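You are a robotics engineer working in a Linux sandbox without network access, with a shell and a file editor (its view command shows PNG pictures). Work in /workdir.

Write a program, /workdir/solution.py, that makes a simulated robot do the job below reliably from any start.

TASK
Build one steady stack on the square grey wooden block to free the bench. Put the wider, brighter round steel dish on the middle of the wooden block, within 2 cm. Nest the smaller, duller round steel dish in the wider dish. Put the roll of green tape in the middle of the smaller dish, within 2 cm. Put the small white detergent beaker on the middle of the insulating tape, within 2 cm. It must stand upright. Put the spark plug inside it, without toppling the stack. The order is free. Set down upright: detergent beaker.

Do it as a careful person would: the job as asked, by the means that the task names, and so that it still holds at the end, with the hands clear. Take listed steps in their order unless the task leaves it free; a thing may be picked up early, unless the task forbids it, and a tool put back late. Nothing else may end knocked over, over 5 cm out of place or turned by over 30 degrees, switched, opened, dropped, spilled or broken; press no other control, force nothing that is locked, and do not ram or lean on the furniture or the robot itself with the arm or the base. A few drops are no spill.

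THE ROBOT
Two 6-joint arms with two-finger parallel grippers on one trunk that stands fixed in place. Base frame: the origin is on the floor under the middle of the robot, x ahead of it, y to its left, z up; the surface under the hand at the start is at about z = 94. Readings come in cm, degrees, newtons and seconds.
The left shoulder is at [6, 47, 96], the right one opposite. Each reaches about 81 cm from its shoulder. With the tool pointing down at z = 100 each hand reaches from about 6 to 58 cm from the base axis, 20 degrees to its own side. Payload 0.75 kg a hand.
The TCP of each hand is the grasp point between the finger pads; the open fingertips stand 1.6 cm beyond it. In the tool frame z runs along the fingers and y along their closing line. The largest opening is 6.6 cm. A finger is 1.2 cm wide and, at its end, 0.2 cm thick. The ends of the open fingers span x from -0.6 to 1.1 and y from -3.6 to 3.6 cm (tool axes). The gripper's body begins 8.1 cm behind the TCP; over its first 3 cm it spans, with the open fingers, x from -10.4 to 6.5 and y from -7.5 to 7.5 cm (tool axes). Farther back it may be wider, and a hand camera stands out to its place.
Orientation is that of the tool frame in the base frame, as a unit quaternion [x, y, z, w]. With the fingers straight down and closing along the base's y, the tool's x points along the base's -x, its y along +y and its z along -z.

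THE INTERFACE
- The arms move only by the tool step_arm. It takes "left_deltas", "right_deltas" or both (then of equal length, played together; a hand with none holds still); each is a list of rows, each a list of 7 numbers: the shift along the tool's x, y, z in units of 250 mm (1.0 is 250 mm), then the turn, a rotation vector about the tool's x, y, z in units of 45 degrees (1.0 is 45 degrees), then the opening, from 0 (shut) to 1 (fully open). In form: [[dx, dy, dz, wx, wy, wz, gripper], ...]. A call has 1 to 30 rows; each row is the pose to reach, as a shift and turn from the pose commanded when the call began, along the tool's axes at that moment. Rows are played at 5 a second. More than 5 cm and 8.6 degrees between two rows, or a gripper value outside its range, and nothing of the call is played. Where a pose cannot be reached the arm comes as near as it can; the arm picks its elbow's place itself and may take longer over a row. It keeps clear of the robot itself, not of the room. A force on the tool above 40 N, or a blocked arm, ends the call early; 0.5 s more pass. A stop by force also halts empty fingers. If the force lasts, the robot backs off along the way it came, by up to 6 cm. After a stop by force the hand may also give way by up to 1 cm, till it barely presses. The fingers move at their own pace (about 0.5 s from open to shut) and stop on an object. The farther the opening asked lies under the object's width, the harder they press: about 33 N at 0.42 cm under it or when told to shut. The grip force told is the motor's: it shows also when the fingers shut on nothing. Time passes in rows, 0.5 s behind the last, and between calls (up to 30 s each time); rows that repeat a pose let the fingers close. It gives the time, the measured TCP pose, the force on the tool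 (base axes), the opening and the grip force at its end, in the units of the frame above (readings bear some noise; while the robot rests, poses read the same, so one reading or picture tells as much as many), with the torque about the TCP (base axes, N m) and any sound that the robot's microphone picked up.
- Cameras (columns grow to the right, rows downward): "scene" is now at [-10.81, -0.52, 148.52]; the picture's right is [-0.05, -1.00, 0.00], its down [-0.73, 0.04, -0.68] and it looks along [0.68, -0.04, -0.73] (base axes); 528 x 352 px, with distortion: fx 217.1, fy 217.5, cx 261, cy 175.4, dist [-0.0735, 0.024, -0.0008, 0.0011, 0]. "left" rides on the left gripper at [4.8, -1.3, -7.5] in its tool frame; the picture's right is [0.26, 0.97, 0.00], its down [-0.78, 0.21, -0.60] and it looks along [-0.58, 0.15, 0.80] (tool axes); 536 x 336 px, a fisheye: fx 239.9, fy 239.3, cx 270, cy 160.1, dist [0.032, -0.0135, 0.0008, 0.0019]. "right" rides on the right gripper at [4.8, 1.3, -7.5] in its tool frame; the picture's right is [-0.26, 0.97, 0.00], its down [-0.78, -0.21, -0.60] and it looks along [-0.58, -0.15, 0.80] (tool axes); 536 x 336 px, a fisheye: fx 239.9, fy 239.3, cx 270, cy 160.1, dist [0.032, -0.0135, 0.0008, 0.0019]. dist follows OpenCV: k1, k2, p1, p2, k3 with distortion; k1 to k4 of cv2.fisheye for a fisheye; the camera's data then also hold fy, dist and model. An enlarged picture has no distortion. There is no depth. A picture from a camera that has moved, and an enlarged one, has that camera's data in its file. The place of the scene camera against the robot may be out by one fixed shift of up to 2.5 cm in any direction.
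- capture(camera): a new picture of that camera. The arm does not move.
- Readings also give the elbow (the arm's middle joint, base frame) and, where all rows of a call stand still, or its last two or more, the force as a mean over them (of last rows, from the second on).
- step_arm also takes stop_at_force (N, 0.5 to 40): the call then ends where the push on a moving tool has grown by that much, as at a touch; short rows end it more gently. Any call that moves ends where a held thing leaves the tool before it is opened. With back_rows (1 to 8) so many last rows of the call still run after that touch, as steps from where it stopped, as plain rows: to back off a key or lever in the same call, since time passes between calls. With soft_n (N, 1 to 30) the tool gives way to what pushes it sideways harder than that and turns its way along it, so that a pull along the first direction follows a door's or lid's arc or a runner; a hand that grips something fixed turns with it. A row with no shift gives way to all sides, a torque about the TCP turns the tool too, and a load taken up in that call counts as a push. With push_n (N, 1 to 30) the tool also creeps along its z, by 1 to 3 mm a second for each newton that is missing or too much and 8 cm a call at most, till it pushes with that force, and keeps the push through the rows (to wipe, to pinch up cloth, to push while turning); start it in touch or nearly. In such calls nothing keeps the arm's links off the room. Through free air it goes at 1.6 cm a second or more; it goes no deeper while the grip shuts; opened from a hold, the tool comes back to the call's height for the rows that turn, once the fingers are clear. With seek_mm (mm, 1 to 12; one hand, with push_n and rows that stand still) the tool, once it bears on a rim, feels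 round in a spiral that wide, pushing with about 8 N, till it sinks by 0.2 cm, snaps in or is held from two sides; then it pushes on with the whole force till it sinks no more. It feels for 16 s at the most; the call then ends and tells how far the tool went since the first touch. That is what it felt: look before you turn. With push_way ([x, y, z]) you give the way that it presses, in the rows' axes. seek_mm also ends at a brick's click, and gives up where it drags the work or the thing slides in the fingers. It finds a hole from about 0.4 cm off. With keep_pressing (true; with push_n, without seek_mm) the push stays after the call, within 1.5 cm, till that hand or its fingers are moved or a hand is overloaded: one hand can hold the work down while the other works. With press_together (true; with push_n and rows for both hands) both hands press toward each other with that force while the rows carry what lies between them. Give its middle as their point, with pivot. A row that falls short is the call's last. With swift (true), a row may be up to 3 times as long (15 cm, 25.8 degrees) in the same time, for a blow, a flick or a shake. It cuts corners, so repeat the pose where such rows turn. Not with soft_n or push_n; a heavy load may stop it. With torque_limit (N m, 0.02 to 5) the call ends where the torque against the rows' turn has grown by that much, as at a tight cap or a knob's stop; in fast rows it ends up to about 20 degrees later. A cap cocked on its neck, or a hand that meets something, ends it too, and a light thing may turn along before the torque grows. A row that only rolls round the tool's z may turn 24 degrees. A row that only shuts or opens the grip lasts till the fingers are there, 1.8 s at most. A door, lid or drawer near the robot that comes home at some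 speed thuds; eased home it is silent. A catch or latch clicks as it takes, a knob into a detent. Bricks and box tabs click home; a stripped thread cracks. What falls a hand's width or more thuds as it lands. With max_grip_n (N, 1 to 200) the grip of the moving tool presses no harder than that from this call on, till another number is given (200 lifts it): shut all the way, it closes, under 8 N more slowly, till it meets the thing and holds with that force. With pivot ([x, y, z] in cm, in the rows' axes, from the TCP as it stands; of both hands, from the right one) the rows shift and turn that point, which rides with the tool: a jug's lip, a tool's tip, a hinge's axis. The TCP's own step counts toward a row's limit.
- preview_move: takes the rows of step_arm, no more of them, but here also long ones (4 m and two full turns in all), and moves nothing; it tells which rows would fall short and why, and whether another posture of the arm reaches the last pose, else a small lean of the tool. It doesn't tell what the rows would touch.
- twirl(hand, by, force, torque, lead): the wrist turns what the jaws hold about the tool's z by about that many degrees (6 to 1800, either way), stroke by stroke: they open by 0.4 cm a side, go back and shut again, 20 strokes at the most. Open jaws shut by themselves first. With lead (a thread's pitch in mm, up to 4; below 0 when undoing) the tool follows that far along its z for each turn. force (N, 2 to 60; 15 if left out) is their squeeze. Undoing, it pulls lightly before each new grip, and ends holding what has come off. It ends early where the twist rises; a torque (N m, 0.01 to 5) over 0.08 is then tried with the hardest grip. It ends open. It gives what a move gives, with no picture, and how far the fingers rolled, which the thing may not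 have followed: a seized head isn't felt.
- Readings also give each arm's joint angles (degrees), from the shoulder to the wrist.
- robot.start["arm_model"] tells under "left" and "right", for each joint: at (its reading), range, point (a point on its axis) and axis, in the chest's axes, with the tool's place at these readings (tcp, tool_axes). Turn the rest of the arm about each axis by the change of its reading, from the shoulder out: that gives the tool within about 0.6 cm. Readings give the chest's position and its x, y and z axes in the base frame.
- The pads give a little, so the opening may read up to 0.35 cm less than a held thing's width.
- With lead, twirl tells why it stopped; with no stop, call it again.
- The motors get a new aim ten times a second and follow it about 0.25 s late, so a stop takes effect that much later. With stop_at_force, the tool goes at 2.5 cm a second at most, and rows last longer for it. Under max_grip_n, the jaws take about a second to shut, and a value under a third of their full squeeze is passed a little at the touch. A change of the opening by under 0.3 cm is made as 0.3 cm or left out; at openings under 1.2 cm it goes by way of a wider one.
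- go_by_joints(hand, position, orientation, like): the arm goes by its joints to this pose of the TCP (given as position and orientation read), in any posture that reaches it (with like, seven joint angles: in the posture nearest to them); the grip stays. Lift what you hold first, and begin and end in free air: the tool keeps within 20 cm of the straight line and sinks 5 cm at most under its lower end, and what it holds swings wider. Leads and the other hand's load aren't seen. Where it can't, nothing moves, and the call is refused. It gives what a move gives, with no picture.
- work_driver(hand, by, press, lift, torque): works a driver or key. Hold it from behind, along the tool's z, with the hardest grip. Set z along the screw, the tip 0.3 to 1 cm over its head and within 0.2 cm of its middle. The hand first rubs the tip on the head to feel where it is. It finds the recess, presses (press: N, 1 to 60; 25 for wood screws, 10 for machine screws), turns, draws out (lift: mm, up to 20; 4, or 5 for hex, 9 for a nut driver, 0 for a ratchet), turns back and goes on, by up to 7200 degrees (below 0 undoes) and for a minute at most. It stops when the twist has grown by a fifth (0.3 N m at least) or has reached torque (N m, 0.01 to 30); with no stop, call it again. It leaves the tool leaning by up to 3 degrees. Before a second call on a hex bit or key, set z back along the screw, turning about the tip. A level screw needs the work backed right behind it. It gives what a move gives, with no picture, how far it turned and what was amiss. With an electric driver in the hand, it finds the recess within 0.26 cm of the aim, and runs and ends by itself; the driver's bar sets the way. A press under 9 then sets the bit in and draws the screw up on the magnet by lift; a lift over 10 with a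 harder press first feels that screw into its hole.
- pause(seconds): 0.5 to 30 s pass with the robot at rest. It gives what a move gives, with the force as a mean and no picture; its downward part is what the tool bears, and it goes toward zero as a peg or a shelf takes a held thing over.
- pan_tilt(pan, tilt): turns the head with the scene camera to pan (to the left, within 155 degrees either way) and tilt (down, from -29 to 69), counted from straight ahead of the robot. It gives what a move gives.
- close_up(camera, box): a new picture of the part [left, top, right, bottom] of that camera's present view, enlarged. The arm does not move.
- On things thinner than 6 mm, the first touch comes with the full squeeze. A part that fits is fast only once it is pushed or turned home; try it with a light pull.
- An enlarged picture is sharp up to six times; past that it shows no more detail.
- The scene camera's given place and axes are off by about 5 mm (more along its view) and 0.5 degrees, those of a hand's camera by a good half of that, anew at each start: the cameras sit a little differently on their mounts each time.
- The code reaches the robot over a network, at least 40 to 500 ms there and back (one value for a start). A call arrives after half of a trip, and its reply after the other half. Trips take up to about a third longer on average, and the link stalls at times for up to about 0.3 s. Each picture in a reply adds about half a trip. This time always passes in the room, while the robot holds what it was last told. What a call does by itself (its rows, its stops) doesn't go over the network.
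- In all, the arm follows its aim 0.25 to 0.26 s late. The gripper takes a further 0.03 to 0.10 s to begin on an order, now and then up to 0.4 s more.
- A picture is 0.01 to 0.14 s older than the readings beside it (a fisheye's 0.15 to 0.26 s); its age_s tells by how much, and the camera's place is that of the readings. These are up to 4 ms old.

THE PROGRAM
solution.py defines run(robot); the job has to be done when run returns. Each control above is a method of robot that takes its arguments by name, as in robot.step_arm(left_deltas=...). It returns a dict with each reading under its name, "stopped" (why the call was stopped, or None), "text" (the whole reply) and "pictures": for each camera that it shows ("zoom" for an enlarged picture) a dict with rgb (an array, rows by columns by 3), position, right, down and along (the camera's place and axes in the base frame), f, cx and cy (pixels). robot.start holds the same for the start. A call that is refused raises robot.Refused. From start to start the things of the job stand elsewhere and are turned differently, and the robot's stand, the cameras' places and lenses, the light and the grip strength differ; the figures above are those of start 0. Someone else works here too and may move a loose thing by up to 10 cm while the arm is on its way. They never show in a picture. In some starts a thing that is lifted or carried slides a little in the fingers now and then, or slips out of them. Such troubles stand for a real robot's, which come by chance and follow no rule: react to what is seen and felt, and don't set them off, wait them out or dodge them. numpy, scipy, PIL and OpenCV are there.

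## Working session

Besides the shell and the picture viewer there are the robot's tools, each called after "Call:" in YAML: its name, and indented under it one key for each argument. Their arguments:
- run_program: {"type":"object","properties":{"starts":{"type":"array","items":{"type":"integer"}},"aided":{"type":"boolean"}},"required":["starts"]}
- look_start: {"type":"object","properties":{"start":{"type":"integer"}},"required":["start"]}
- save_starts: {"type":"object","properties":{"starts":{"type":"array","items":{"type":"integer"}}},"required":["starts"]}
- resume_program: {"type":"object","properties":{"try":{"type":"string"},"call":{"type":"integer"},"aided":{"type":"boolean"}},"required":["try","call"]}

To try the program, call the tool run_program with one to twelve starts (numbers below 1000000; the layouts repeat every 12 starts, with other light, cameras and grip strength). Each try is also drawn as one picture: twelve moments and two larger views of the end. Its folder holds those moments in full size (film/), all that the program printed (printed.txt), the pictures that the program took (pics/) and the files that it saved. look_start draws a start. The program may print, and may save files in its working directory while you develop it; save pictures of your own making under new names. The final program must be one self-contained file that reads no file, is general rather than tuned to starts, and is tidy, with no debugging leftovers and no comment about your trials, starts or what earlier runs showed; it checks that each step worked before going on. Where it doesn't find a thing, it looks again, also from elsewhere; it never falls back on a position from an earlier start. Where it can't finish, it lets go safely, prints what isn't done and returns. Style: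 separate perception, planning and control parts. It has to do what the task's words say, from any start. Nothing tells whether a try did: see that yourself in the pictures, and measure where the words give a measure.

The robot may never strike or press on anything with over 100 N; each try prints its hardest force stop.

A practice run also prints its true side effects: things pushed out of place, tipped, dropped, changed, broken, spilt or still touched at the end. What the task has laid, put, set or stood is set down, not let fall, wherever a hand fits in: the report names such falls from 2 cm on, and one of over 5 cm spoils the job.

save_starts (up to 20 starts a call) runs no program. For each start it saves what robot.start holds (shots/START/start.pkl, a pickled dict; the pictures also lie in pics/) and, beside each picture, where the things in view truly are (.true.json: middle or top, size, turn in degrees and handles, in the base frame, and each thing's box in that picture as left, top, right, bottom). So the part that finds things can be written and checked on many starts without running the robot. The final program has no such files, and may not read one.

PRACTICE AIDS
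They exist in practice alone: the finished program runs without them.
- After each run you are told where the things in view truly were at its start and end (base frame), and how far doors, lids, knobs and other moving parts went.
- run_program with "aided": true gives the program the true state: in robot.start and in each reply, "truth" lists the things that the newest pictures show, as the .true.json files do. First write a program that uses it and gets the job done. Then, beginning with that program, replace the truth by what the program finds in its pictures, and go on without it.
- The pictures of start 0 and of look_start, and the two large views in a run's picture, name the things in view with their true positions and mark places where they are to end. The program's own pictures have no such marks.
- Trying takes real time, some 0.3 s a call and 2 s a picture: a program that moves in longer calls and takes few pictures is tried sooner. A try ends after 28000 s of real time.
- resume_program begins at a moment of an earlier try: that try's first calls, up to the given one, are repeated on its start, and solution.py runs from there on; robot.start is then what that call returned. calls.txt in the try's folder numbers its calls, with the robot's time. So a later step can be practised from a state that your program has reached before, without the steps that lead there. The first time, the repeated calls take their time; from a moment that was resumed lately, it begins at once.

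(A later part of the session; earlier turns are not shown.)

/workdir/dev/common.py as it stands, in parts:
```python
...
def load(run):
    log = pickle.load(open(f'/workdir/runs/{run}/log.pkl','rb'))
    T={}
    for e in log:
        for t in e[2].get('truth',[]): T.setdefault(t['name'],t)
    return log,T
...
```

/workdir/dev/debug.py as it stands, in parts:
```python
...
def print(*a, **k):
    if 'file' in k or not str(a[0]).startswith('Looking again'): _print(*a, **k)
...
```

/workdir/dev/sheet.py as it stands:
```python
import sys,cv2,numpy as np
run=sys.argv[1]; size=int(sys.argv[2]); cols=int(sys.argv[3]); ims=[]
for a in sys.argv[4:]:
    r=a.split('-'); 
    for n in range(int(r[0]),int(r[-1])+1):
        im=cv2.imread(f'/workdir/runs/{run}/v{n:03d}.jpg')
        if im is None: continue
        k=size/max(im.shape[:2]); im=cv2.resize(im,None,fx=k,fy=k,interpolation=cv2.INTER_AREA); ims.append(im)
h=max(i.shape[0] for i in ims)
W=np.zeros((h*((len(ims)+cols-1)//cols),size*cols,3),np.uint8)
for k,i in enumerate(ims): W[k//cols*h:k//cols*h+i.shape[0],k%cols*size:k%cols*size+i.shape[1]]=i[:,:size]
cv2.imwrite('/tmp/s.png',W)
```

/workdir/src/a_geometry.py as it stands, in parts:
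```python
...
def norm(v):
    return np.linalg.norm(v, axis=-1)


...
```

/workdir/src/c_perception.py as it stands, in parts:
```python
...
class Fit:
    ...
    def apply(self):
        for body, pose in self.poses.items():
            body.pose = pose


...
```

```bash
cd /workdir && python dev/sheet.py 014_start127 520 3 1 12-18 21 >/dev/null; grep -v '^  c' runs/014_start127/log.txt | grep -v '^     ' | cut -c1-150 | tail -n +62 | head -120; cat runs/014_start127/printed.txt | tail -5
```

```text
#34 look c118 2.4s jump [ 0.17 -0.05  0.09  1.06 -0.15 -0.11]
#35 look c120 1.8s jump [-0.01 -0.04  0.25 -0.    0.65  0.1 ]
!! setback the fingers did not close on the small dish
#36 look c128 2.0s jump [-0.1  -0.15 -0.49  1.22 -1.07 -0.26]
== pick small dish left OnTop cost 1.8 q [ 15.   1.  90.  -3.  93. -51.] grasp [ 2.61 -5.71  3.58] [-0.07  0.18 -0.98]
#37 look c130 2.1s jump [ 0.03  0.05  0.32 -0.39 -0.25  0.2 ]
#38 look c132 2.0s jump [ 0.08  0.04  0.19 -0.36  0.42 -0.14]
!! setback the fingers did not close on the small dish
#39 look c139 2.0s jump [ 0.1  -0.09 -0.14  0.17  0.18  0.26]
== pick small dish left OnTop cost 1.8 q [  6.  -5.  97.   2.  91. -30.] grasp [-0.6  -6.25  3.58] [ 0.03  0.19 -0.98]
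#40 look c141 1.6s jump [-0.1   0.2   0.19 -0.19  0.05 -0.77]
#41 look c143 1.8s jump [-0.03 -0.01  0.11 -0.11  0.2  -0.08]
!! setback the fingers did not close on the small dish
#42 look c150 1.7s jump [ 0.02 -0.04 -0.33  0.08 -0.52  0.62]
== pick small dish left OnTop cost 1.8 q [ 34.   4.  88. -10.  95.  66.] grasp [6.25 0.6  3.58] [-0.19 -0.03 -0.98]
#43 look c152 2.7s jump [-0.08 -0.11 -0.12  0.6  -0.15  0.31]
#44 look c154 1.9s jump [ 0.02  0.01  0.16 -0.42  0.36  0.06]
!! setback the fingers did not close on the small dish
#45 look c162 1.8s jump [-0.06  0.03 -0.08  0.26 -0.21 -0.32]
== pick small dish left OnTop cost 1.7 q [  22.  -29.  114.   -7.   85. -117.] grasp [-6.26  0.5   3.58] [ 0.19  0.   -0.98]
#46 look c165 2.7s jump [ 0.14  0.25 -0.06  0.43 -0.89 -0.03]
#47 look c167 1.6s jump [-0.01  0.05  0.11 -0.32 -0.   -0.14]
!! setback the fingers did not close on the small dish
#48 look c175 1.6s jump [-0.19  0.14 -0.02  0.61 -0.53  0.46]
== pick small dish left OnTop cost 1.7 q [ 27.   4.  86.  -6.  95. -93.] grasp [ 6.06 -1.67  3.58] [-0.18  0.07 -0.98]
#49 look c177 2.0s jump [ 0.08  0.08  0.17 -0.16  0.21 -0.28]
#50 look c179 1.6s jump [ 0.08 -0.01  0.15 -0.18  0.73 -0.06]
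!! setback the fingers did not close on the small dish
#51 look c186 2.6s jump [ 0.03  0.1  -0.37 -0.74 -0.06  0.07]
== pick small dish left OnTop cost 1.9 q [ 40. -28. 114. -13.  85. -53.] grasp [-3.64  5.12  3.58] [ 0.12 -0.15 -0.98]
#52 look c188 2.4s jump [ 0.07  0.02  0.12  0.26 -0.25 -0.07]
#53 look c190 1.8s jump [ 0.04  0.01  0.22  0.08 -0.6   0.35]
!! setback the fingers did not close on the small dish
#54 look c197 2.2s jump [-0.11  0.1  -0.21  0.58  0.69 -0.35]
== pick small dish left OnTop cost 1.7 q [ -0. -25. 112.   6.  87.  27.] grasp [-6.08 -1.58  3.58] [ 0.19  0.03 -0.98]
#55 look c199 2.7s jump [ 0.05  0.1   0.01 -0.1  -0.63 -0.12]
#56 look c201 2.6s jump [0.1  0.   0.09 0.21 0.08 0.04]
!! setback the fingers did not close on the small dish
#57 look c208 2.1s jump [-0.18 -0.11 -0.21 -0.53 -0.07 -0.13]
== pick small dish left OnTop cost 1.8 q [  35.    2.   90.  -10.   94. -108.] grasp [6.26 0.5  3.58] [-0.19 -0.   -0.98]
#58 look c211 3.1s jump [-0.1   0.18  0.07  0.21 -0.49  0.14]
#59 look c213 2.2s jump [ 0.03  0.05  0.13 -0.29  0.24  0.08]
!! setback the fingers did not close on the small dish
#60 look c220 2.1s jump [-0.07  0.   -0.1  -0.05 -0.02  0.35]
== pick small dish left OnTop cost 1.7 q [  5. -15. 104.   0.  89.   4.] grasp [-4.48 -4.41  3.58] [ 0.15  0.12 -0.98]
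#61 look c222 2.6s jump [ 0.05 -0.02  0.07  0.43  0.24 -0.68]
#62 look c224 1.9s jump [-0.05  0.04  0.02  0.24  0.27 -0.29]
!! MOVED steel parts dish [28.1, 56.1, 101.1]->[26.9, 55.2, 102.4] tilt 20
#63 look c228 2.8s jump [ 0.01 -0.02  0.03 -0.05 -0.08 -0.06]
== place small dish OnTop
!! setback the left arm stopped early: stopped in row 5 (left hand): the held thing left the tool; the commanded pose is now the measured one
!! lost small dish
!! MOVED steel parts dish [26.9, 55.2, 102.4]->[24.1, 53.8, 101.1] tilt 0
#64 look c233 2.7s jump [ 0.03  0.01 -0.05 -0.1  -0.21  0.49]
!! lost wide dish
   ? wide dish level z94 0.45 at [17. 80. 94.] err[-6.66 26.18 -5.  ] tilt0/0 0s
   ? wide dish level z99 0.82 at [26. 55. 99.] err[ 2.11  1.5  -0.  ] tilt0/0 0s
   ? small dish level z94 0.75 at [18. 82. 94.] err[1.93 1.23 0.05] tilt0/0 1s
== pick wide dish left OnTop cost 0.0 q [ 36. -49. 129. -11.  84. -75.] grasp [-0.74  7.08  3.58] [ 0.05 -0.27 -0.96]
#65 look c235 2.3s jump [-0.06  0.23 -0.05  0.9  -0.54  1.58]
#66 look c237 2.4s jump [ 0.14 -0.01 -0.1  -0.13 -0.1  -0.43]
!! setback the left arm stopped early: out of reach
== place wide dish OnTop
!! setback the left arm stopped early: out of reach
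== place wide dish OnTop
!! setback the left arm stopped early: out of reach
== place wide dish OnTop
!! setback the left arm stopped early: out of reach
== place wide dish OnTop
!! setback the left arm stopped early: out of reach
== place wide dish Aside
!! setback the left arm stopped early: out of reach
== place wide dish Aside
!! setback the left arm stopped early: out of reach
== place wide dish Aside
!! setback the left arm stopped early: out of reach
== place wide dish Aside
!! setback the left arm stopped early: out of reach
== place wide dish Aside
!! setback the left arm stopped early: out of reach
== place wide dish Aside
!! setback the left arm stopped early: out of reach
== place wide dish Aside
!! setback the left arm stopped early: out of reach
== place wide dish Aside
!! setback the left arm stopped early: out of reach
== place wide dish Aside
!! setback the left arm stopped early: out of reach
== place wide dish Aside
!! setback the left arm stopped early: out of reach
!! setback the left arm stopped early: out of reach
!! setback the left arm stopped early: out of reach
!! setback the left arm stopped early: out of reach
!! setback the left arm stopped early: out of reach
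Not in place: wide dish, small dish, tape, beaker, spark plug.
real 1256 s, 66 looks; #3 lost spark plug; #17 the fingers did not close on the small dish; #20 the fingers did not close on the small dish; #23 the fingers did not close on the small dish; #26 the fingers did not close on the small dish; #29 the fingers did not close on the small dish; #32 the fingers did not close on the small dish; #35 the fingers did not close on the small dish
```

View /tmp/s.png

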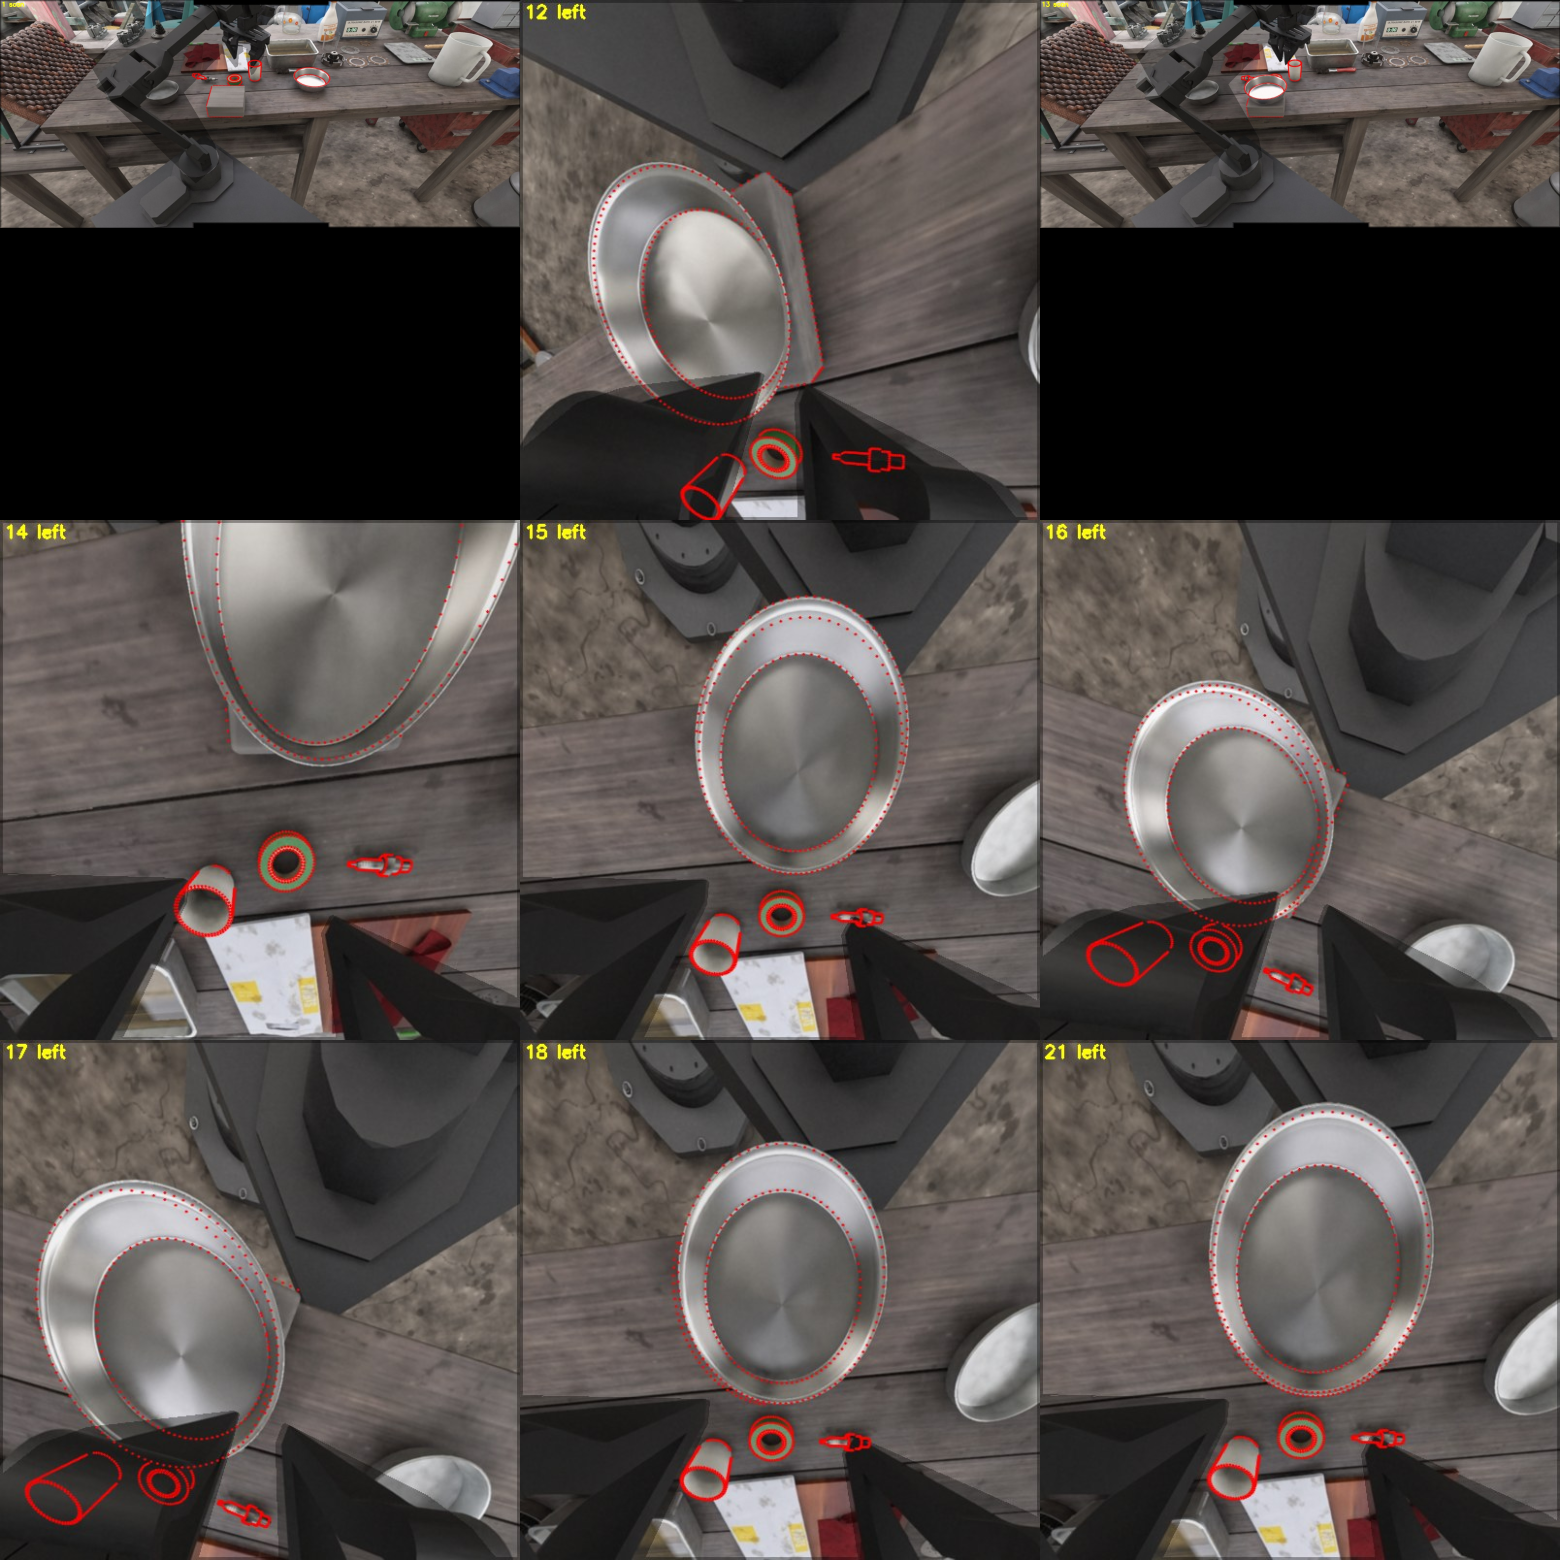

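```bash
cd /workdir && grep -n '' runs/014_start127/log.txt | sed -n '/#64 look/,$p' | cut -c1-220 | head -50; tail -30 runs/014_start127/calls.txt | cut -c1-400 | head -14
```

```text
530:#64 look c233 2.7s jump [ 0.03  0.01 -0.05 -0.1  -0.21  0.49]
531:     - wide d 0.13@0.97 err[ 6.32  3.99 -0.  ] tilt0/0
532:     + tape 0.94@0.93 err[2.06 1.71 0.05] tilt0/0
533:     + beaker 0.89@1.00 err[ 2.23  1.91 -0.05] tilt0/0
534:     + spark  0.50@0.70 err[ 1.99  1.65 -0.04] tilt90/0
535:!! lost wide dish
536:   ? wide dish level z94 0.45 at [17. 80. 94.] err[-6.66 26.18 -5.  ] tilt0/0 0s
537:   ? wide dish level z99 0.82 at [26. 55. 99.] err[ 2.11  1.5  -0.  ] tilt0/0 0s
538:   ? small dish level z94 0.75 at [18. 82. 94.] err[1.93 1.23 0.05] tilt0/0 1s
539:== pick wide dish left OnTop cost 0.0 q [ 36. -49. 129. -11.  84. -75.] grasp [-0.74  7.08  3.58] [ 0.05 -0.27 -0.96]
540:  c234 t572 l to [ 17.56  52.68 109.31] miss [-0.1  -0.06  0.23] 0.5 F[0. 3. 9.] w2.23 trail [ 1.   0.6 -0.4 -0.5  0.3  0.8] 
541:#65 look c235 2.3s jump [-0.06  0.23 -0.05  0.9  -0.54  1.58]
542:     + wide d 0.81@0.81 err[2.28 1.2  0.  ] tilt0/0
543:     + tape 0.94@0.89 err[2.08 1.7  0.05] tilt0/0
544:     + spark  0.64@0.71 err[ 1.98  1.62 -0.04] tilt90/0
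545:  c236 t575 l to [ 18.5   52.66 106.43] miss [-0.04 -0.09  0.17] 0.5 F[-6. -1.  6.] w2.23 trail [-0.7 -0.5 -0.5  0.1  0.1 -0.8] 
546:#66 look c237 2.4s jump [ 0.14 -0.01 -0.1  -0.13 -0.1  -0.43]
547:     + wide d 0.90@0.73 err[2.29 1.33 0.  ] tilt0/0
548:     + tape 0.96@0.38 err[2.05 1.68 0.05] tilt0/0
549:     + spark  0.49@0.32 err[ 1.95  1.58 -0.04] tilt90/0
550:  c238 t578 l to [ 18.52  52.79 106.43] miss [-0.05 -0.01 -0.09] 0.2 F[-1. -4.  4.] w2.23 trail [-0.2 -0.4 -0.3 -0.1 -0.3 -0.2] 
551:  c239 t581 l to [ 19.55  53.17 102.58] miss [ 0.04 -0.04  0.07] 0.4 F[-2. -3.  7.] w2.23 trail [ 0.4 -0.4 -0.5 -0.5  0.1  0.3] 
552:  c240 grip (0.0, 40.0) w0.27 f29.2 moved [ 0.05 -0.01 -0.05] F[-6.  0.  8.] 
553:!! setback the left arm stopped early: out of reach
554:  c241 t586 l to [ 17.39  51.71 106.18] miss [ 0.22  0.38 -0.55] 2.3 F[3. 3. 3.] w0.23 trail [0. 0. 0. 0. 0. 0.] 
555:  c242 grip (0.0,) w0.25 f29.1 moved [ 0.08 -0.11  0.01] F[3. 4. 5.] 
556:== place wide dish OnTop
557:!! setback the left arm stopped early: out of reach
558:  c243 t589 l to [ 37.25  60.11 110.61] miss [-20.42  -9.11  -4.23] 176.2 F[  4.   4. -11.] w0.25 trail [0. 0. 0. 0. 0. 0.] 
559:  c244 grip (0.0,) w0.25 f28.9 moved [-0.05 -0.01  0.02] F[  2.   4. -11.] 
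560:== place wide dish OnTop
561:!! setback the left arm stopped early: out of reach
562:  c245 t593 l to [ 37.25  60.11 110.61] miss [-22.17  -8.99  -2.93] 167.8 F[  3.   2. -12.] w0.25 trail [0. 0. 0. 0. 0. 0.] 
563:  c246 grip (0.0,) w0.25 f29.0 moved [-0.03  0.03  0.01] F[  4.   0. -13.] 
564:== place wide dish OnTop
565:!! setback the left arm stopped early: out of reach
566:  c247 t598 l to [ 37.25  60.11 110.61] miss [-25.97 -16.73   2.73] 106.4 F[-4.  8. -9.] w0.25 trail [0. 0. 0. 0. 0. 0.] 
567:  c248 grip (0.0,) w0.25 f29.4 moved [0.01 0.   0.02] F[-4.  9. -9.] 
568:== place wide dish OnTop
569:!! setback the left arm stopped early: out of reach
570:  c249 t601 l to [ 49.45  52.7  105.61] miss [-37.55  -8.91   7.02] 134.2 F[ -3.   9. -10.] w0.25 trail [0. 0. 0. 0. 0. 0.] 
571:  c250 grip (0.0,) w0.25 f29.0 moved [0.01 0.   0.  ] F[ -4.   8. -10.] 
572:== place wide dish Aside
573:!! setback the left arm stopped early: out of reach
574:  c251 t604 l to [ 49.45  52.7  105.61] miss [-37.54  -8.91   7.02] 134.3 F[ -5.   9. -10.] w0.25 trail [0. 0. 0. 0. 0. 0.] 
575:  c252 grip (0.0,) w0.25 f28.9 moved [0. 0. 0.] F[ -5.   8. -10.] 
576:== place wide dish Aside
577:!! setback the left arm stopped early: out of reach
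578:  c253 t607 l to [ 49.45  52.7  105.61] miss [-37.57  -8.91   7.02] 134.6 F[-1.  9. -8.] w0.25 trail [0. 0. 0. 0. 0. 0.] 
579:  c254 grip (0.0,) w0.25 f28.9 moved [0. 0. 0.] F[-2.  9. -8.] 
248 599.8 s step_arm
249 601.1 s step_arm
250 602.9 s step_arm
251 604.2 s step_arm
252 606.1 s step_arm
253 607.4 s step_arm
254 609.2 s step_arm
255 610.8 s step_arm
256 612.7 s step_arm
257 614.2 s step_arm
258 616.0 s step_arm
259 617.6 s step_arm
260 619.5 s step_arm
261 621.0 s step_arm
```

```bash
cd /workdir && python -c "
import pickle,numpy as np
d=pickle.load(open('shots/0/start.pkl','rb'))
m=d['arm_model']['left']
for k in m: print(k, m[k])
"; cat dev/common.py; cat dev/r2.py; cat dev/p1.py; ls dev shots
```

```text
at [0.14, -19.33, 0.0, 90.88, -0.09, 108.91, 0.16]
range [[-175.0, 175.0], [-104.0, 70.0], [0.0, 0.0], [2.0, 178.0], [-175.0, 175.0], [-105.0, 126.0], [-175.0, 175.0]]
point [[6.0, 47.0, -4.81], [6.0, 47.0, 0.0], [6.0, 47.0, 0.0], [1.69, 47.01, 30.28], [20.66, 46.96, 36.61], [30.15, 46.94, 39.77], [30.06, 46.95, 29.3]]
axis [[0.0, 0.0, -1.0], [0.0025, 1.0, 0.0], [0.0, 0.0, 0.0], [0.0025, 1.0, 0.0], [-0.9486, 0.0024, -0.3165], [0.002, 1.0, 0.0014], [0.008, -0.0015, 1.0]]
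slides [False, False, False, False, False, False, False]
tcp [30.0, 46.97, 19.8]
tool_axes [[-1.0, -0.0015, 0.0072], [-0.0015, 1.0, 0.0015], [-0.0072, 0.0015, -1.0]]
import glob, pickle, time, sys
import numpy as np, cv2
for f in sorted(glob.glob('/workdir/src/*.py')): exec(compile(open(f).read(), f, 'exec'))
np.set_printoptions(precision=2, suppress=True, linewidth=180)
NAMES=['wood offcut','steel parts dish','oil dish','insulating tape','beaker of detergent','spark plug']
def load(run):
    log = pickle.load(open(f'/workdir/runs/{run}/log.pkl','rb'))
    T={}
    for e in log:
        for t in e[2].get('truth',[]): T.setdefault(t['name'],t)
    return log,T
def true_pose(t,i):
    c=np.array(t['centre'])
    if i==5: return shift(c)@turn(Z,t['yaw'])@turn(Y,90)
    return shift([c[0],c[1],t['foot_top_z'][0]])@turn(Z,t['yaw'])
def overlay(view, things, k=1, img=None, col=(255,0,0)):
    if img is None:
        img=(view.colour*(.6+.4*view.clear[...,None])).astype(np.uint8); img=cv2.resize(img,None,fx=k,fy=k,interpolation=cv2.INTER_CUBIC)
    for t in things:
        if t.pose is None: continue
        for u,v in (view.project(pictured_outline(view,t,things)[0])+.5)*k-.5:
            cv2.circle(img,(int(round(u*16)),int(round(v*16))),12,col,-1,cv2.LINE_AA,4)
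    return img
def save(img,f): cv2.imwrite(f,img[...,::-1])
def grid(ims,cols):
    h=max(i.shape[0] for i in ims); w=max(i.shape[1] for i in ims)
    W=np.zeros((h*((len(ims)+cols-1)//cols),w*cols,3),np.uint8)
    for k,i in enumerate(ims): W[k//cols*h:k//cols*h+i.shape[0],k%cols*w:k%cols*w+i.shape[1]]=i
    return W
def loadv(run,n):
    d=pickle.load(open(f'/workdir/runs/{run}/v{n:03d}.pkl','rb'))
    P=d['pose']; rgb=cv2.imdecode(d['png'],1)
    v=View(dict(rgb=rgb,right=P[:3,0],down=P[:3,1],along=P[:3,2],position=P[:3,3],f=d['f'],cx=d['c'][0],cy=d['c'][1]))
    v.colour=rgb.astype(np.float32); v.tone=np.sqrt(v.colour); v.lightness=np.log(v.colour.min(2)+8)
    for finger in Gripper.fingers(d['width']): v.hide(transform(d['tool'], np.vstack([finger + 0.12 * way for way in (Z, Y, -Y, -X)])))
    return v,d
from common import *
import sys
def scene_of(d):
    sc=Scene()
    for t,p,s in zip(sc.things,d['after_poses'],d['state']): t.pose=p; t.level,t.sightings,t.confirmed=s
    return sc
if __name__=='__main__':
  for n in map(int,sys.argv[2:]):
    v,d=loadv(sys.argv[1],n); v.pose=d['after']; sc=scene_of(d); plug=sc.things[5]; plug.expect(None)
    for level in (True,False):
        t0=time.time(); s,t=sc._best_match(v,plug,level,94.,np.array(d['truth']['spark plug']['centre']),22); print(n,level,'%.2f'%s,t and t.place,t and z_axis(t.pose),'%.0fs'%(time.time()-t0),d['truth']['spark plug']['centre'])
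from common import *
import json
class FakeArm: pass
def setup(s):
    st=pickle.load(open(f'/workdir/shots/{s}/start.pkl','rb'))
    T={}
    for f in glob.glob(f'/workdir/shots/{s}/pics/*.true.json')+glob.glob(f'/workdir/shots/{s}/*.true.json'):
        d=json.load(open(f)); d=d if isinstance(d,list) else d.get('things',d)
        for t in d: T.setdefault(t['name'],t)
    if any(n not in T for n in NAMES): T={**T,**load(f'006_start{s}')[1]}
    sc=Scene()
    for i,t in enumerate(sc.things): t.pose=true_pose(T[NAMES[i]],i); t.confirmed=True
    sc.widen_area(); arms=[]
    for h in('left','right'):
        a=FakeArm(); a.hand=h; a.kinematics=Kinematics(st,h); arms.append(a)
    return sc,arms
if __name__=='__main__':
  for s in map(int,sys.argv[1:]):
    sc,arms=setup(s); P=Planner(sc,arms)
    for base,t in zip(sc.things,sc.things[1:]):
      goal=(Inside if t.shape is PLUG_SHAPE else OnTop)(base)
      for k in range(3):
        t0=time.time(); m=P.move(t,goal); a,g=m.arm,m.grasp
        if a is None: print(s,t.name,'NONE'); t.pose=shift(base.seat()); break
        c=P.place_costs(a,t,g,m.goal); c2=c.min(); pose=m.goal.options(t,g)[0][c.argmin()]
        if m.cost>2.5 or m.goal is not goal or t.shape in(PLUG_SHAPE,): print(s,f'{t.name[:6]} {a.hand[0]} {"" if m.goal is goal else "ASIDE"} c{m.cost:.1f} (st{g.cost:.1f} pl{c2:.1f}) tilt {angle_between(z_axis(t.pose@g.pose),-Z):.0f}/{angle_between(z_axis(pose@g.pose),-Z):.0f} camx {(pose@g.pose)[2,0]:.1f}',np.round(a.kinematics.inverse(t.pose@g.pose)).astype(int).tolist(),np.round(a.kinematics.inverse(pose@g.pose)).astype(int).tolist(),f'{time.time()-t0:.1f}s', (np.round(origin(pose)-(m.goal.base.seat() if m.goal.base else 0),1).tolist(),round(angle_between(z_axis(pose),Z))) if t.shape is PLUG_SHAPE or m.goal is not goal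 else '')
        t.pose=pose
        if m.goal is goal: break
dev:
b1.py
base.py
c1.py
common.py
d1.py
d2.py
d3.py
d4.py
debug.py
e1.py
e2.py
ed.py
f1.py
g1.py
h1.py
h2.py
h3.py
h4.py
inject.py
k1.py
kin.py
lay.py
m1.py
m2.py
m3.py
mont.py
p1.py
p2.py
q1.py
q2.py
q3.py
q4.py
q5.py
r1.py
r2.py
r3.py
r4.py
r5.py
sheet.py
src_run010
src_run012
t1.py
t2.py
t3.py
t4.py
t5.py
t6.py
t7.py
t8.py
vis.py

shots:
0
1
10
11
12
13
14
15
16
17
18
19
2
3
4
5
6
7
8
9
```

```bash
cd /workdir && cp -r src dev/src_run014 && cat > solution.py <<'EOF'
import numpy as np
from scipy.spatial.transform import Rotation
def run(robot):
    s = robot.start
    print(s['left_position'], s['left_joint angles'])
    R = Rotation.from_quat(s['left_orientation'])
    up = R.inv().apply([0,0,1.])
    def show(name, rows):
        r = robot.preview_move(left_deltas=rows)
        print(name, r['text'][:900])
    show('up', [list(up*h/25)+[0,0,0,0] for h in (2,4,8,12)])
    sh = np.array([6,47,96.]); p = np.array(s['left_position']); d = p-sh; d[2]=0; d/=np.linalg.norm(d)
    ax = np.cross(d,[0,0,1.])
    rows=[]
    for a in (4,8,12,16,20,26,32):
        Q = Rotation.from_rotvec(ax*np.radians(a)); q = sh+Q.apply(p-sh)
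        rows.append(list(R.inv().apply(q-p)/25)+list((R.inv()*Q*R).as_rotvec(degrees=True)/45)+[0])
    show('shoulder', rows)
    r = robot.step_arm(left_deltas=rows[:5]); print({k:v for k,v in r.items() if 'reach' in k or k in('stopped','left_joint angles','left_elbow')})
EOF
python dev/sheet.py 014_start127 400 4 2-5 >/dev/null
```

```text
(no output)
```

View /tmp/s.png

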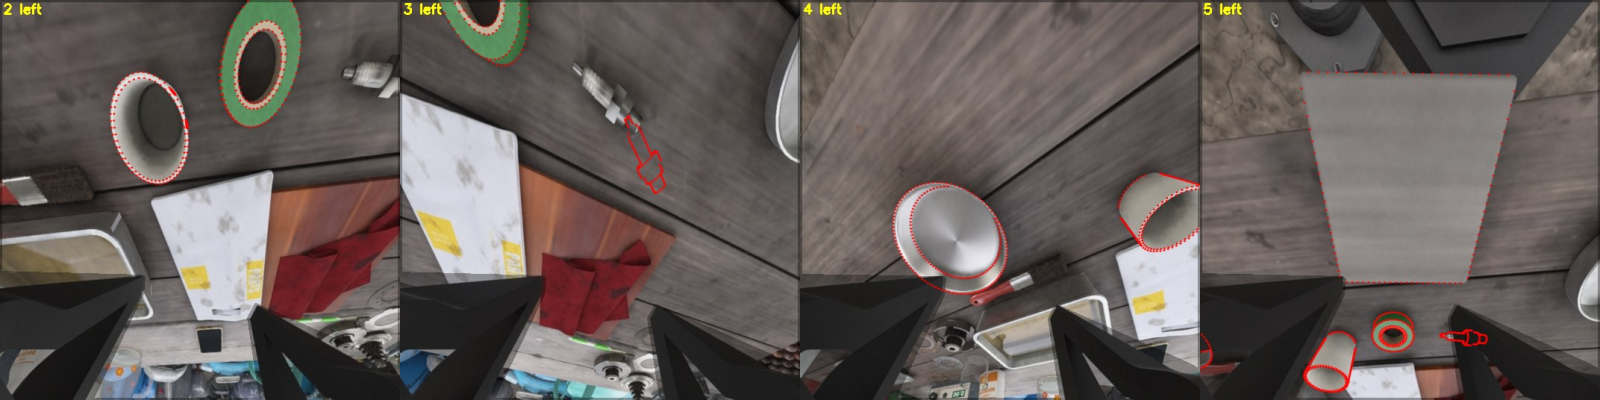

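Call:
resume_program:
  try: "014_start127"
  call: 240
  aided: true

```text
start 127: the program ran to its end; ended at 586 s after 3 calls; force stops 0; side effects: parts dish is still touched; picture: runs/015_start127/film.png
truly, at the start (base frame, cm): steel parts dish middle [60.8, 39.2, 96.1], turned 129.0 degrees; wood offcut middle [28.3, 56.4, 96.5], turned -50.0 degrees; oil dish middle [16.1, 80.4, 95.7], turned -141.0 degrees; insulating tape middle [41.7, 65.8, 94.9], turned 61.0 degrees; beaker of detergent middle [49.5, 60.8, 97.8], turned -45.0 degrees; spark plug middle [35.0, 74.4, 95.2], turned -54.0 degrees
truly, at the end (base frame, cm): steel parts dish middle [21.2, 51.9, 103.3], turned 108.0 degrees; wood offcut middle [28.1, 56.4, 96.5], turned -50.0 degrees; oil dish middle [16.1, 80.4, 95.7], turned -141.0 degrees; insulating tape middle [41.7, 65.8, 94.9], turned 61.0 degrees; beaker of detergent middle [49.5, 60.8, 97.8], turned -45.0 degrees; spark plug middle [35.0, 74.4, 95.2], turned -54.0 degrees
[18.23, 50.65, 102.87] [-33.4, -59.5, 0.0, 139.2, 10.7, 84.1, 75.0]
up every row is in reach
shoulder left hand would fall short: row 4, 5, 6, 7 (row 4: the arm can't take that pose from this posture; short by 0.7 cm and 2.0 degrees; no clear posture reaches the last pose from here; it does with the tool turned by [-4.0, 14.0, -1.0] degrees about the base axes)
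{'stopped': None, 'left_joint angles': [-91.2, -69.6, 0.0, 139.4, 32.2, 104.7, 26.9], 'left_elbow': [6.59, 21.0, 112.0], 'left hand out of reach, approached as far as the arm can': "row 4 (row 4: the arm can't take that pose from this posture; short by 0.6 cm and 2.0 degrees)"}
```

```bash
cd /workdir; grep -n -B8 -A8 'setback the left arm stopped early: stopped in row 4' runs/014_start123/log.txt | cut -c1-210 | head -40; echo; grep -v '^  c' runs/014_start122/log.txt | sed -n '/#37 /,/#47 /p' | grep -E '^#|!!|==|\?|spark' | cut -c1-150
```

```text
36-#5 look c17 1.9s jump [-0.01  0.04  0.04  0.18 -0.02  0.03]
37-     + wide d 0.89@0.70 err[1.95 1.81 0.  ] tilt0/0
38-  c18 t47 l to [38.57 -6.82 97.65] miss [ 0.14 -0.26  0.57] 0.9 F[ 2. -4.  7.] w2.22 trail [ 0.2 -0.1 -0.3  0.1  0.1 -0.1] 
39-  c19 grip (0.0, 40.0) w0.24 f32.1 moved [-0.05 -0.05 -0.08] F[-5.  9.  2.] 
40-  c20 t51 l to [ 38.52  -6.92 102.13] miss [-0.08 -0.09 -2.28] 2.4 F[ 13. -20.  -0.] w0.26 trail [-0.   2.8 -0.3  0.4  0.4 -0.1] 
41-#6 look c21 2.0s jump [ 0.01 -0.    0.    0.01  0.    0.01]
42-     H wide d 0.86@0.49 err[1.82 2.04 0.07] tilt3/2 grasp [-6.88  1.91  4.65] [ 0.2  -0.45 -0.87]
43-== place wide dish OnTop
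44:!! setback the left arm stopped early: stopped in row 4 (left hand): the force on the tool passed its limit at 40 N (the readings are from after the stop); the commanded pose is now the measured one
45-  c22 t53 l to [ 35.41  16.15 111.65] miss [  3.1  -23.01 -10.29] 10.4 F[-8. 14. -6.] w0.22 trail [0. 0. 0. 0. 0. 0.] stopped in row 4 (left hand): the force on the tool passed its limit at 40 N (the reading
46-  c23 grip (0.0,) w0.22 f33.2 moved [-0.07 -0.01 -0.09] F[-10.  15.   0.] 
47-  c24 t57 l to [ 37.84  -6.07 108.15] miss [-0.01  0.07 -0.62] 1.0 F[ -2.   2. -13.] w0.22 trail [ 0.   2.4  0.6 -0.1  0.1 -0.1] 
48-== place wide dish OnTop
49-  c25 t60 l to [ 35.41  16.15 111.65] miss [-0.32  0.28  0.9 ] 1.3 F[ 12. -13.   7.] w0.22 trail [ 0.3  1.   0.3 -0.7  0.   0.1] 
50-#7 look c26 2.5s jump [-0.05 -0.17  0.21  0.06 -0.15 -0.01]
51-     + wooden 0.91@0.38 err[2.01 1.73 0.  ] tilt0/0
52-     H wide d 0.83@0.51 err[1.7  1.77 0.28] tilt1/2 grasp [-6.91  1.9   4.77] [ 0.19 -0.45 -0.87]

#37 look c114 2.5s jump [-0.11  0.01  0.17  0.05  0.56  0.  ]
#38 look c116 1.9s jump [ 0.    0.03 -0.05  0.04 -0.    0.01]
#39 look c120 2.4s jump [ 0.1  -0.09  0.01  0.14  0.6   0.06]
     - spark  0.18@1.00 err[ -0.3  -44.02  -0.04] tilt90/0
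#40 look c122 2.0s jump [-0.1  -0.06  0.1   0.08 -0.38 -0.12]
     - spark  0.10@1.00 err[ -0.3  -44.02  -0.04] tilt90/0
!! lost spark plug
   ? spark plug level z94 0.36 at [ 59. -43.  95.] err[ 12.81 -31.98  -0.04] tilt90/0 3s
   ? spark plug loose z94 0.38 at [ 59. -43.  95.] err[ 12.64 -32.08   0.08] tilt88/0 3s
#41 look c124 2.4s jump [-0.   -0.    0.    0.01 -0.01 -0.  ]
     - spark  0.11@1.00 err[ 12.81 -31.98  -0.04] tilt90/0
!! lost spark plug
   ? spark plug level z94 0.35 at [ 76. -41.  95.] err[ 29.14 -30.48  -0.04] tilt90/0 3s
   ? spark plug loose z94 0.44 at [ 80. -46.  95.] err[ 33.61 -34.92   0.01] tilt86/0 2s
#42 look c126 2.4s jump [-0. -0.  0.  0. -0. -0.]
     - spark  0.19@1.00 err[ 29.14 -30.48  -0.04] tilt90/0
!! lost spark plug
   ? spark plug level z94 0.36 at [ 80. -52.  95.] err[ 33.39 -41.35  -0.04] tilt90/0 2s
   ? spark plug loose z94 0.36 at [ 75. -42.  95.] err[ 28.96 -30.84  -0.05] tilt84/0 3s
#43 look c128 1.6s jump [-0.   -0.    0.    0.   -0.01 -0.  ]
     - spark  0.15@1.00 err[ 33.39 -41.35  -0.04] tilt90/0
!! lost spark plug
   ? spark plug level z94 0.43 at [ 70. -37.  95.] err[ 23.4  -26.16  -0.04] tilt90/0 2s
   ? spark plug loose z94 0.46 at [ 75. -37.  95.] err[ 28.18 -26.    -0.38] tilt88/0 2s
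#44 look c130 1.6s jump [-0. -0.  0.  0. -0.  0.]
     - spark  0.06@1.00 err[ 23.4  -26.16  -0.04] tilt90/0
!! lost spark plug
   ? spark plug loose z94 0.37 at [ 64. -43.  96.] err[ 17.88 -31.9    0.31] tilt90/0 3s
   ? spark plug level z94 0.52 at [ 47. -13.  95.] err[ 0.93 -2.4  -0.04] tilt90/0 4s
   ? spark plug level z101 0.25 at [ 30. -25. 102.] err[-16.46 -14.56   6.76] tilt90/0 1s
   ? spark plug loose z94 0.42 at [ 52. -50.  95.] err[  5.14 -39.31  -0.05] tilt89/0 3s
   ? spark plug loose z101 0.32 at [ 31. -25. 103.] err[-15.87 -14.53   7.58] tilt98/0 1s
#45 scan 
     spark plug [ 47.64 -13.22  95.16] 0.62 err[ 1.14 -2.32 -0.04] tilt90/0
#46 look c140 1.3s jump [-0.   -0.02 -0.06 -0.13  0.01  0.02]
     + spark  0.56@1.00 err[ 1.15 -2.28 -0.04] tilt90/0
== pick spark plug right Aside cost 6.5 q [ 40.  48.  44.  12.  81. -65.] grasp [-1.    0.    1.75] [ 0.97 -0.    0.26]
#47 look c142 1.3s jump [-0.03  0.07  0.07  0.38  0.26  0.15]
```

```bash
cd /workdir && grep -v '^  c' runs/014_start121/log.txt | sed -n '/#32 /,/#39 /p' | grep -E '^#|!!|==|\?|spark' | cut -c1-150; cat dev/ed.py
```

```text
#32 look c103 2.0s jump [-0.1  -0.06  0.01  0.26 -0.24 -0.  ]
#33 look c105 2.5s jump [ 0.01  0.01  0.04 -0.24  0.04  0.01]
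#34 look c109 2.1s jump [ 0.07  0.06 -0.1  -0.04  0.25 -0.09]
     - spark  0.16@1.00 err[-0.94  5.19 -0.04] tilt90/0
#35 look c111 1.9s jump [ 0.    0.06  0.14 -0.22 -0.86  0.08]
     - spark  0.12@1.00 err[-0.94  5.19 -0.04] tilt90/0
!! lost spark plug
   ? spark plug level z94 0.60 at [52. 34. 95.] err[-1.94 -0.14 -0.04] tilt90/0 4s
#36 look c113 2.3s jump [ 0.01  0.   -0.07 -0.09 -0.15  0.03]
     + spark  0.68@1.00 err[-1.97 -0.14 -0.04] tilt90/0
== pick spark plug left Inside cost 4.6 q [-26.  48.  45.  20.  95.  63.] grasp [-0.67  0.    2.68] [ 0.94 -0.   -0.34]
#37 look c115 1.8s jump [-0.02 -0.09 -0.03 -0.37  0.02 -0.12]
     + spark  0.66@1.00 err[-1.96 -0.1  -0.04] tilt90/0
#38 look c119 1.9s jump [-0.02 -0.   -0.04 -0.18  0.03 -0.01]
     + spark  0.68@1.00 err[-1.94 -0.09 -0.04] tilt90/0
#39 look c124 1.6s jump [ 0.    0.01  0.03  0.18 -0.01  0.02]

def sub(path, old, new, count=1):
    path='/workdir/'+path; s=open(path).read()
    assert s.count(old)>=1, (path, old[:60])
    open(path,'w').write(s.replace(old,new,count))
def between(path, a, b, new):
    path='/workdir/'+path; s=open(path).read(); i=s.index(a); j=s.index(b,i) if b else len(s)
    open(path,'w').write(s[:i]+new+s[j:])
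```

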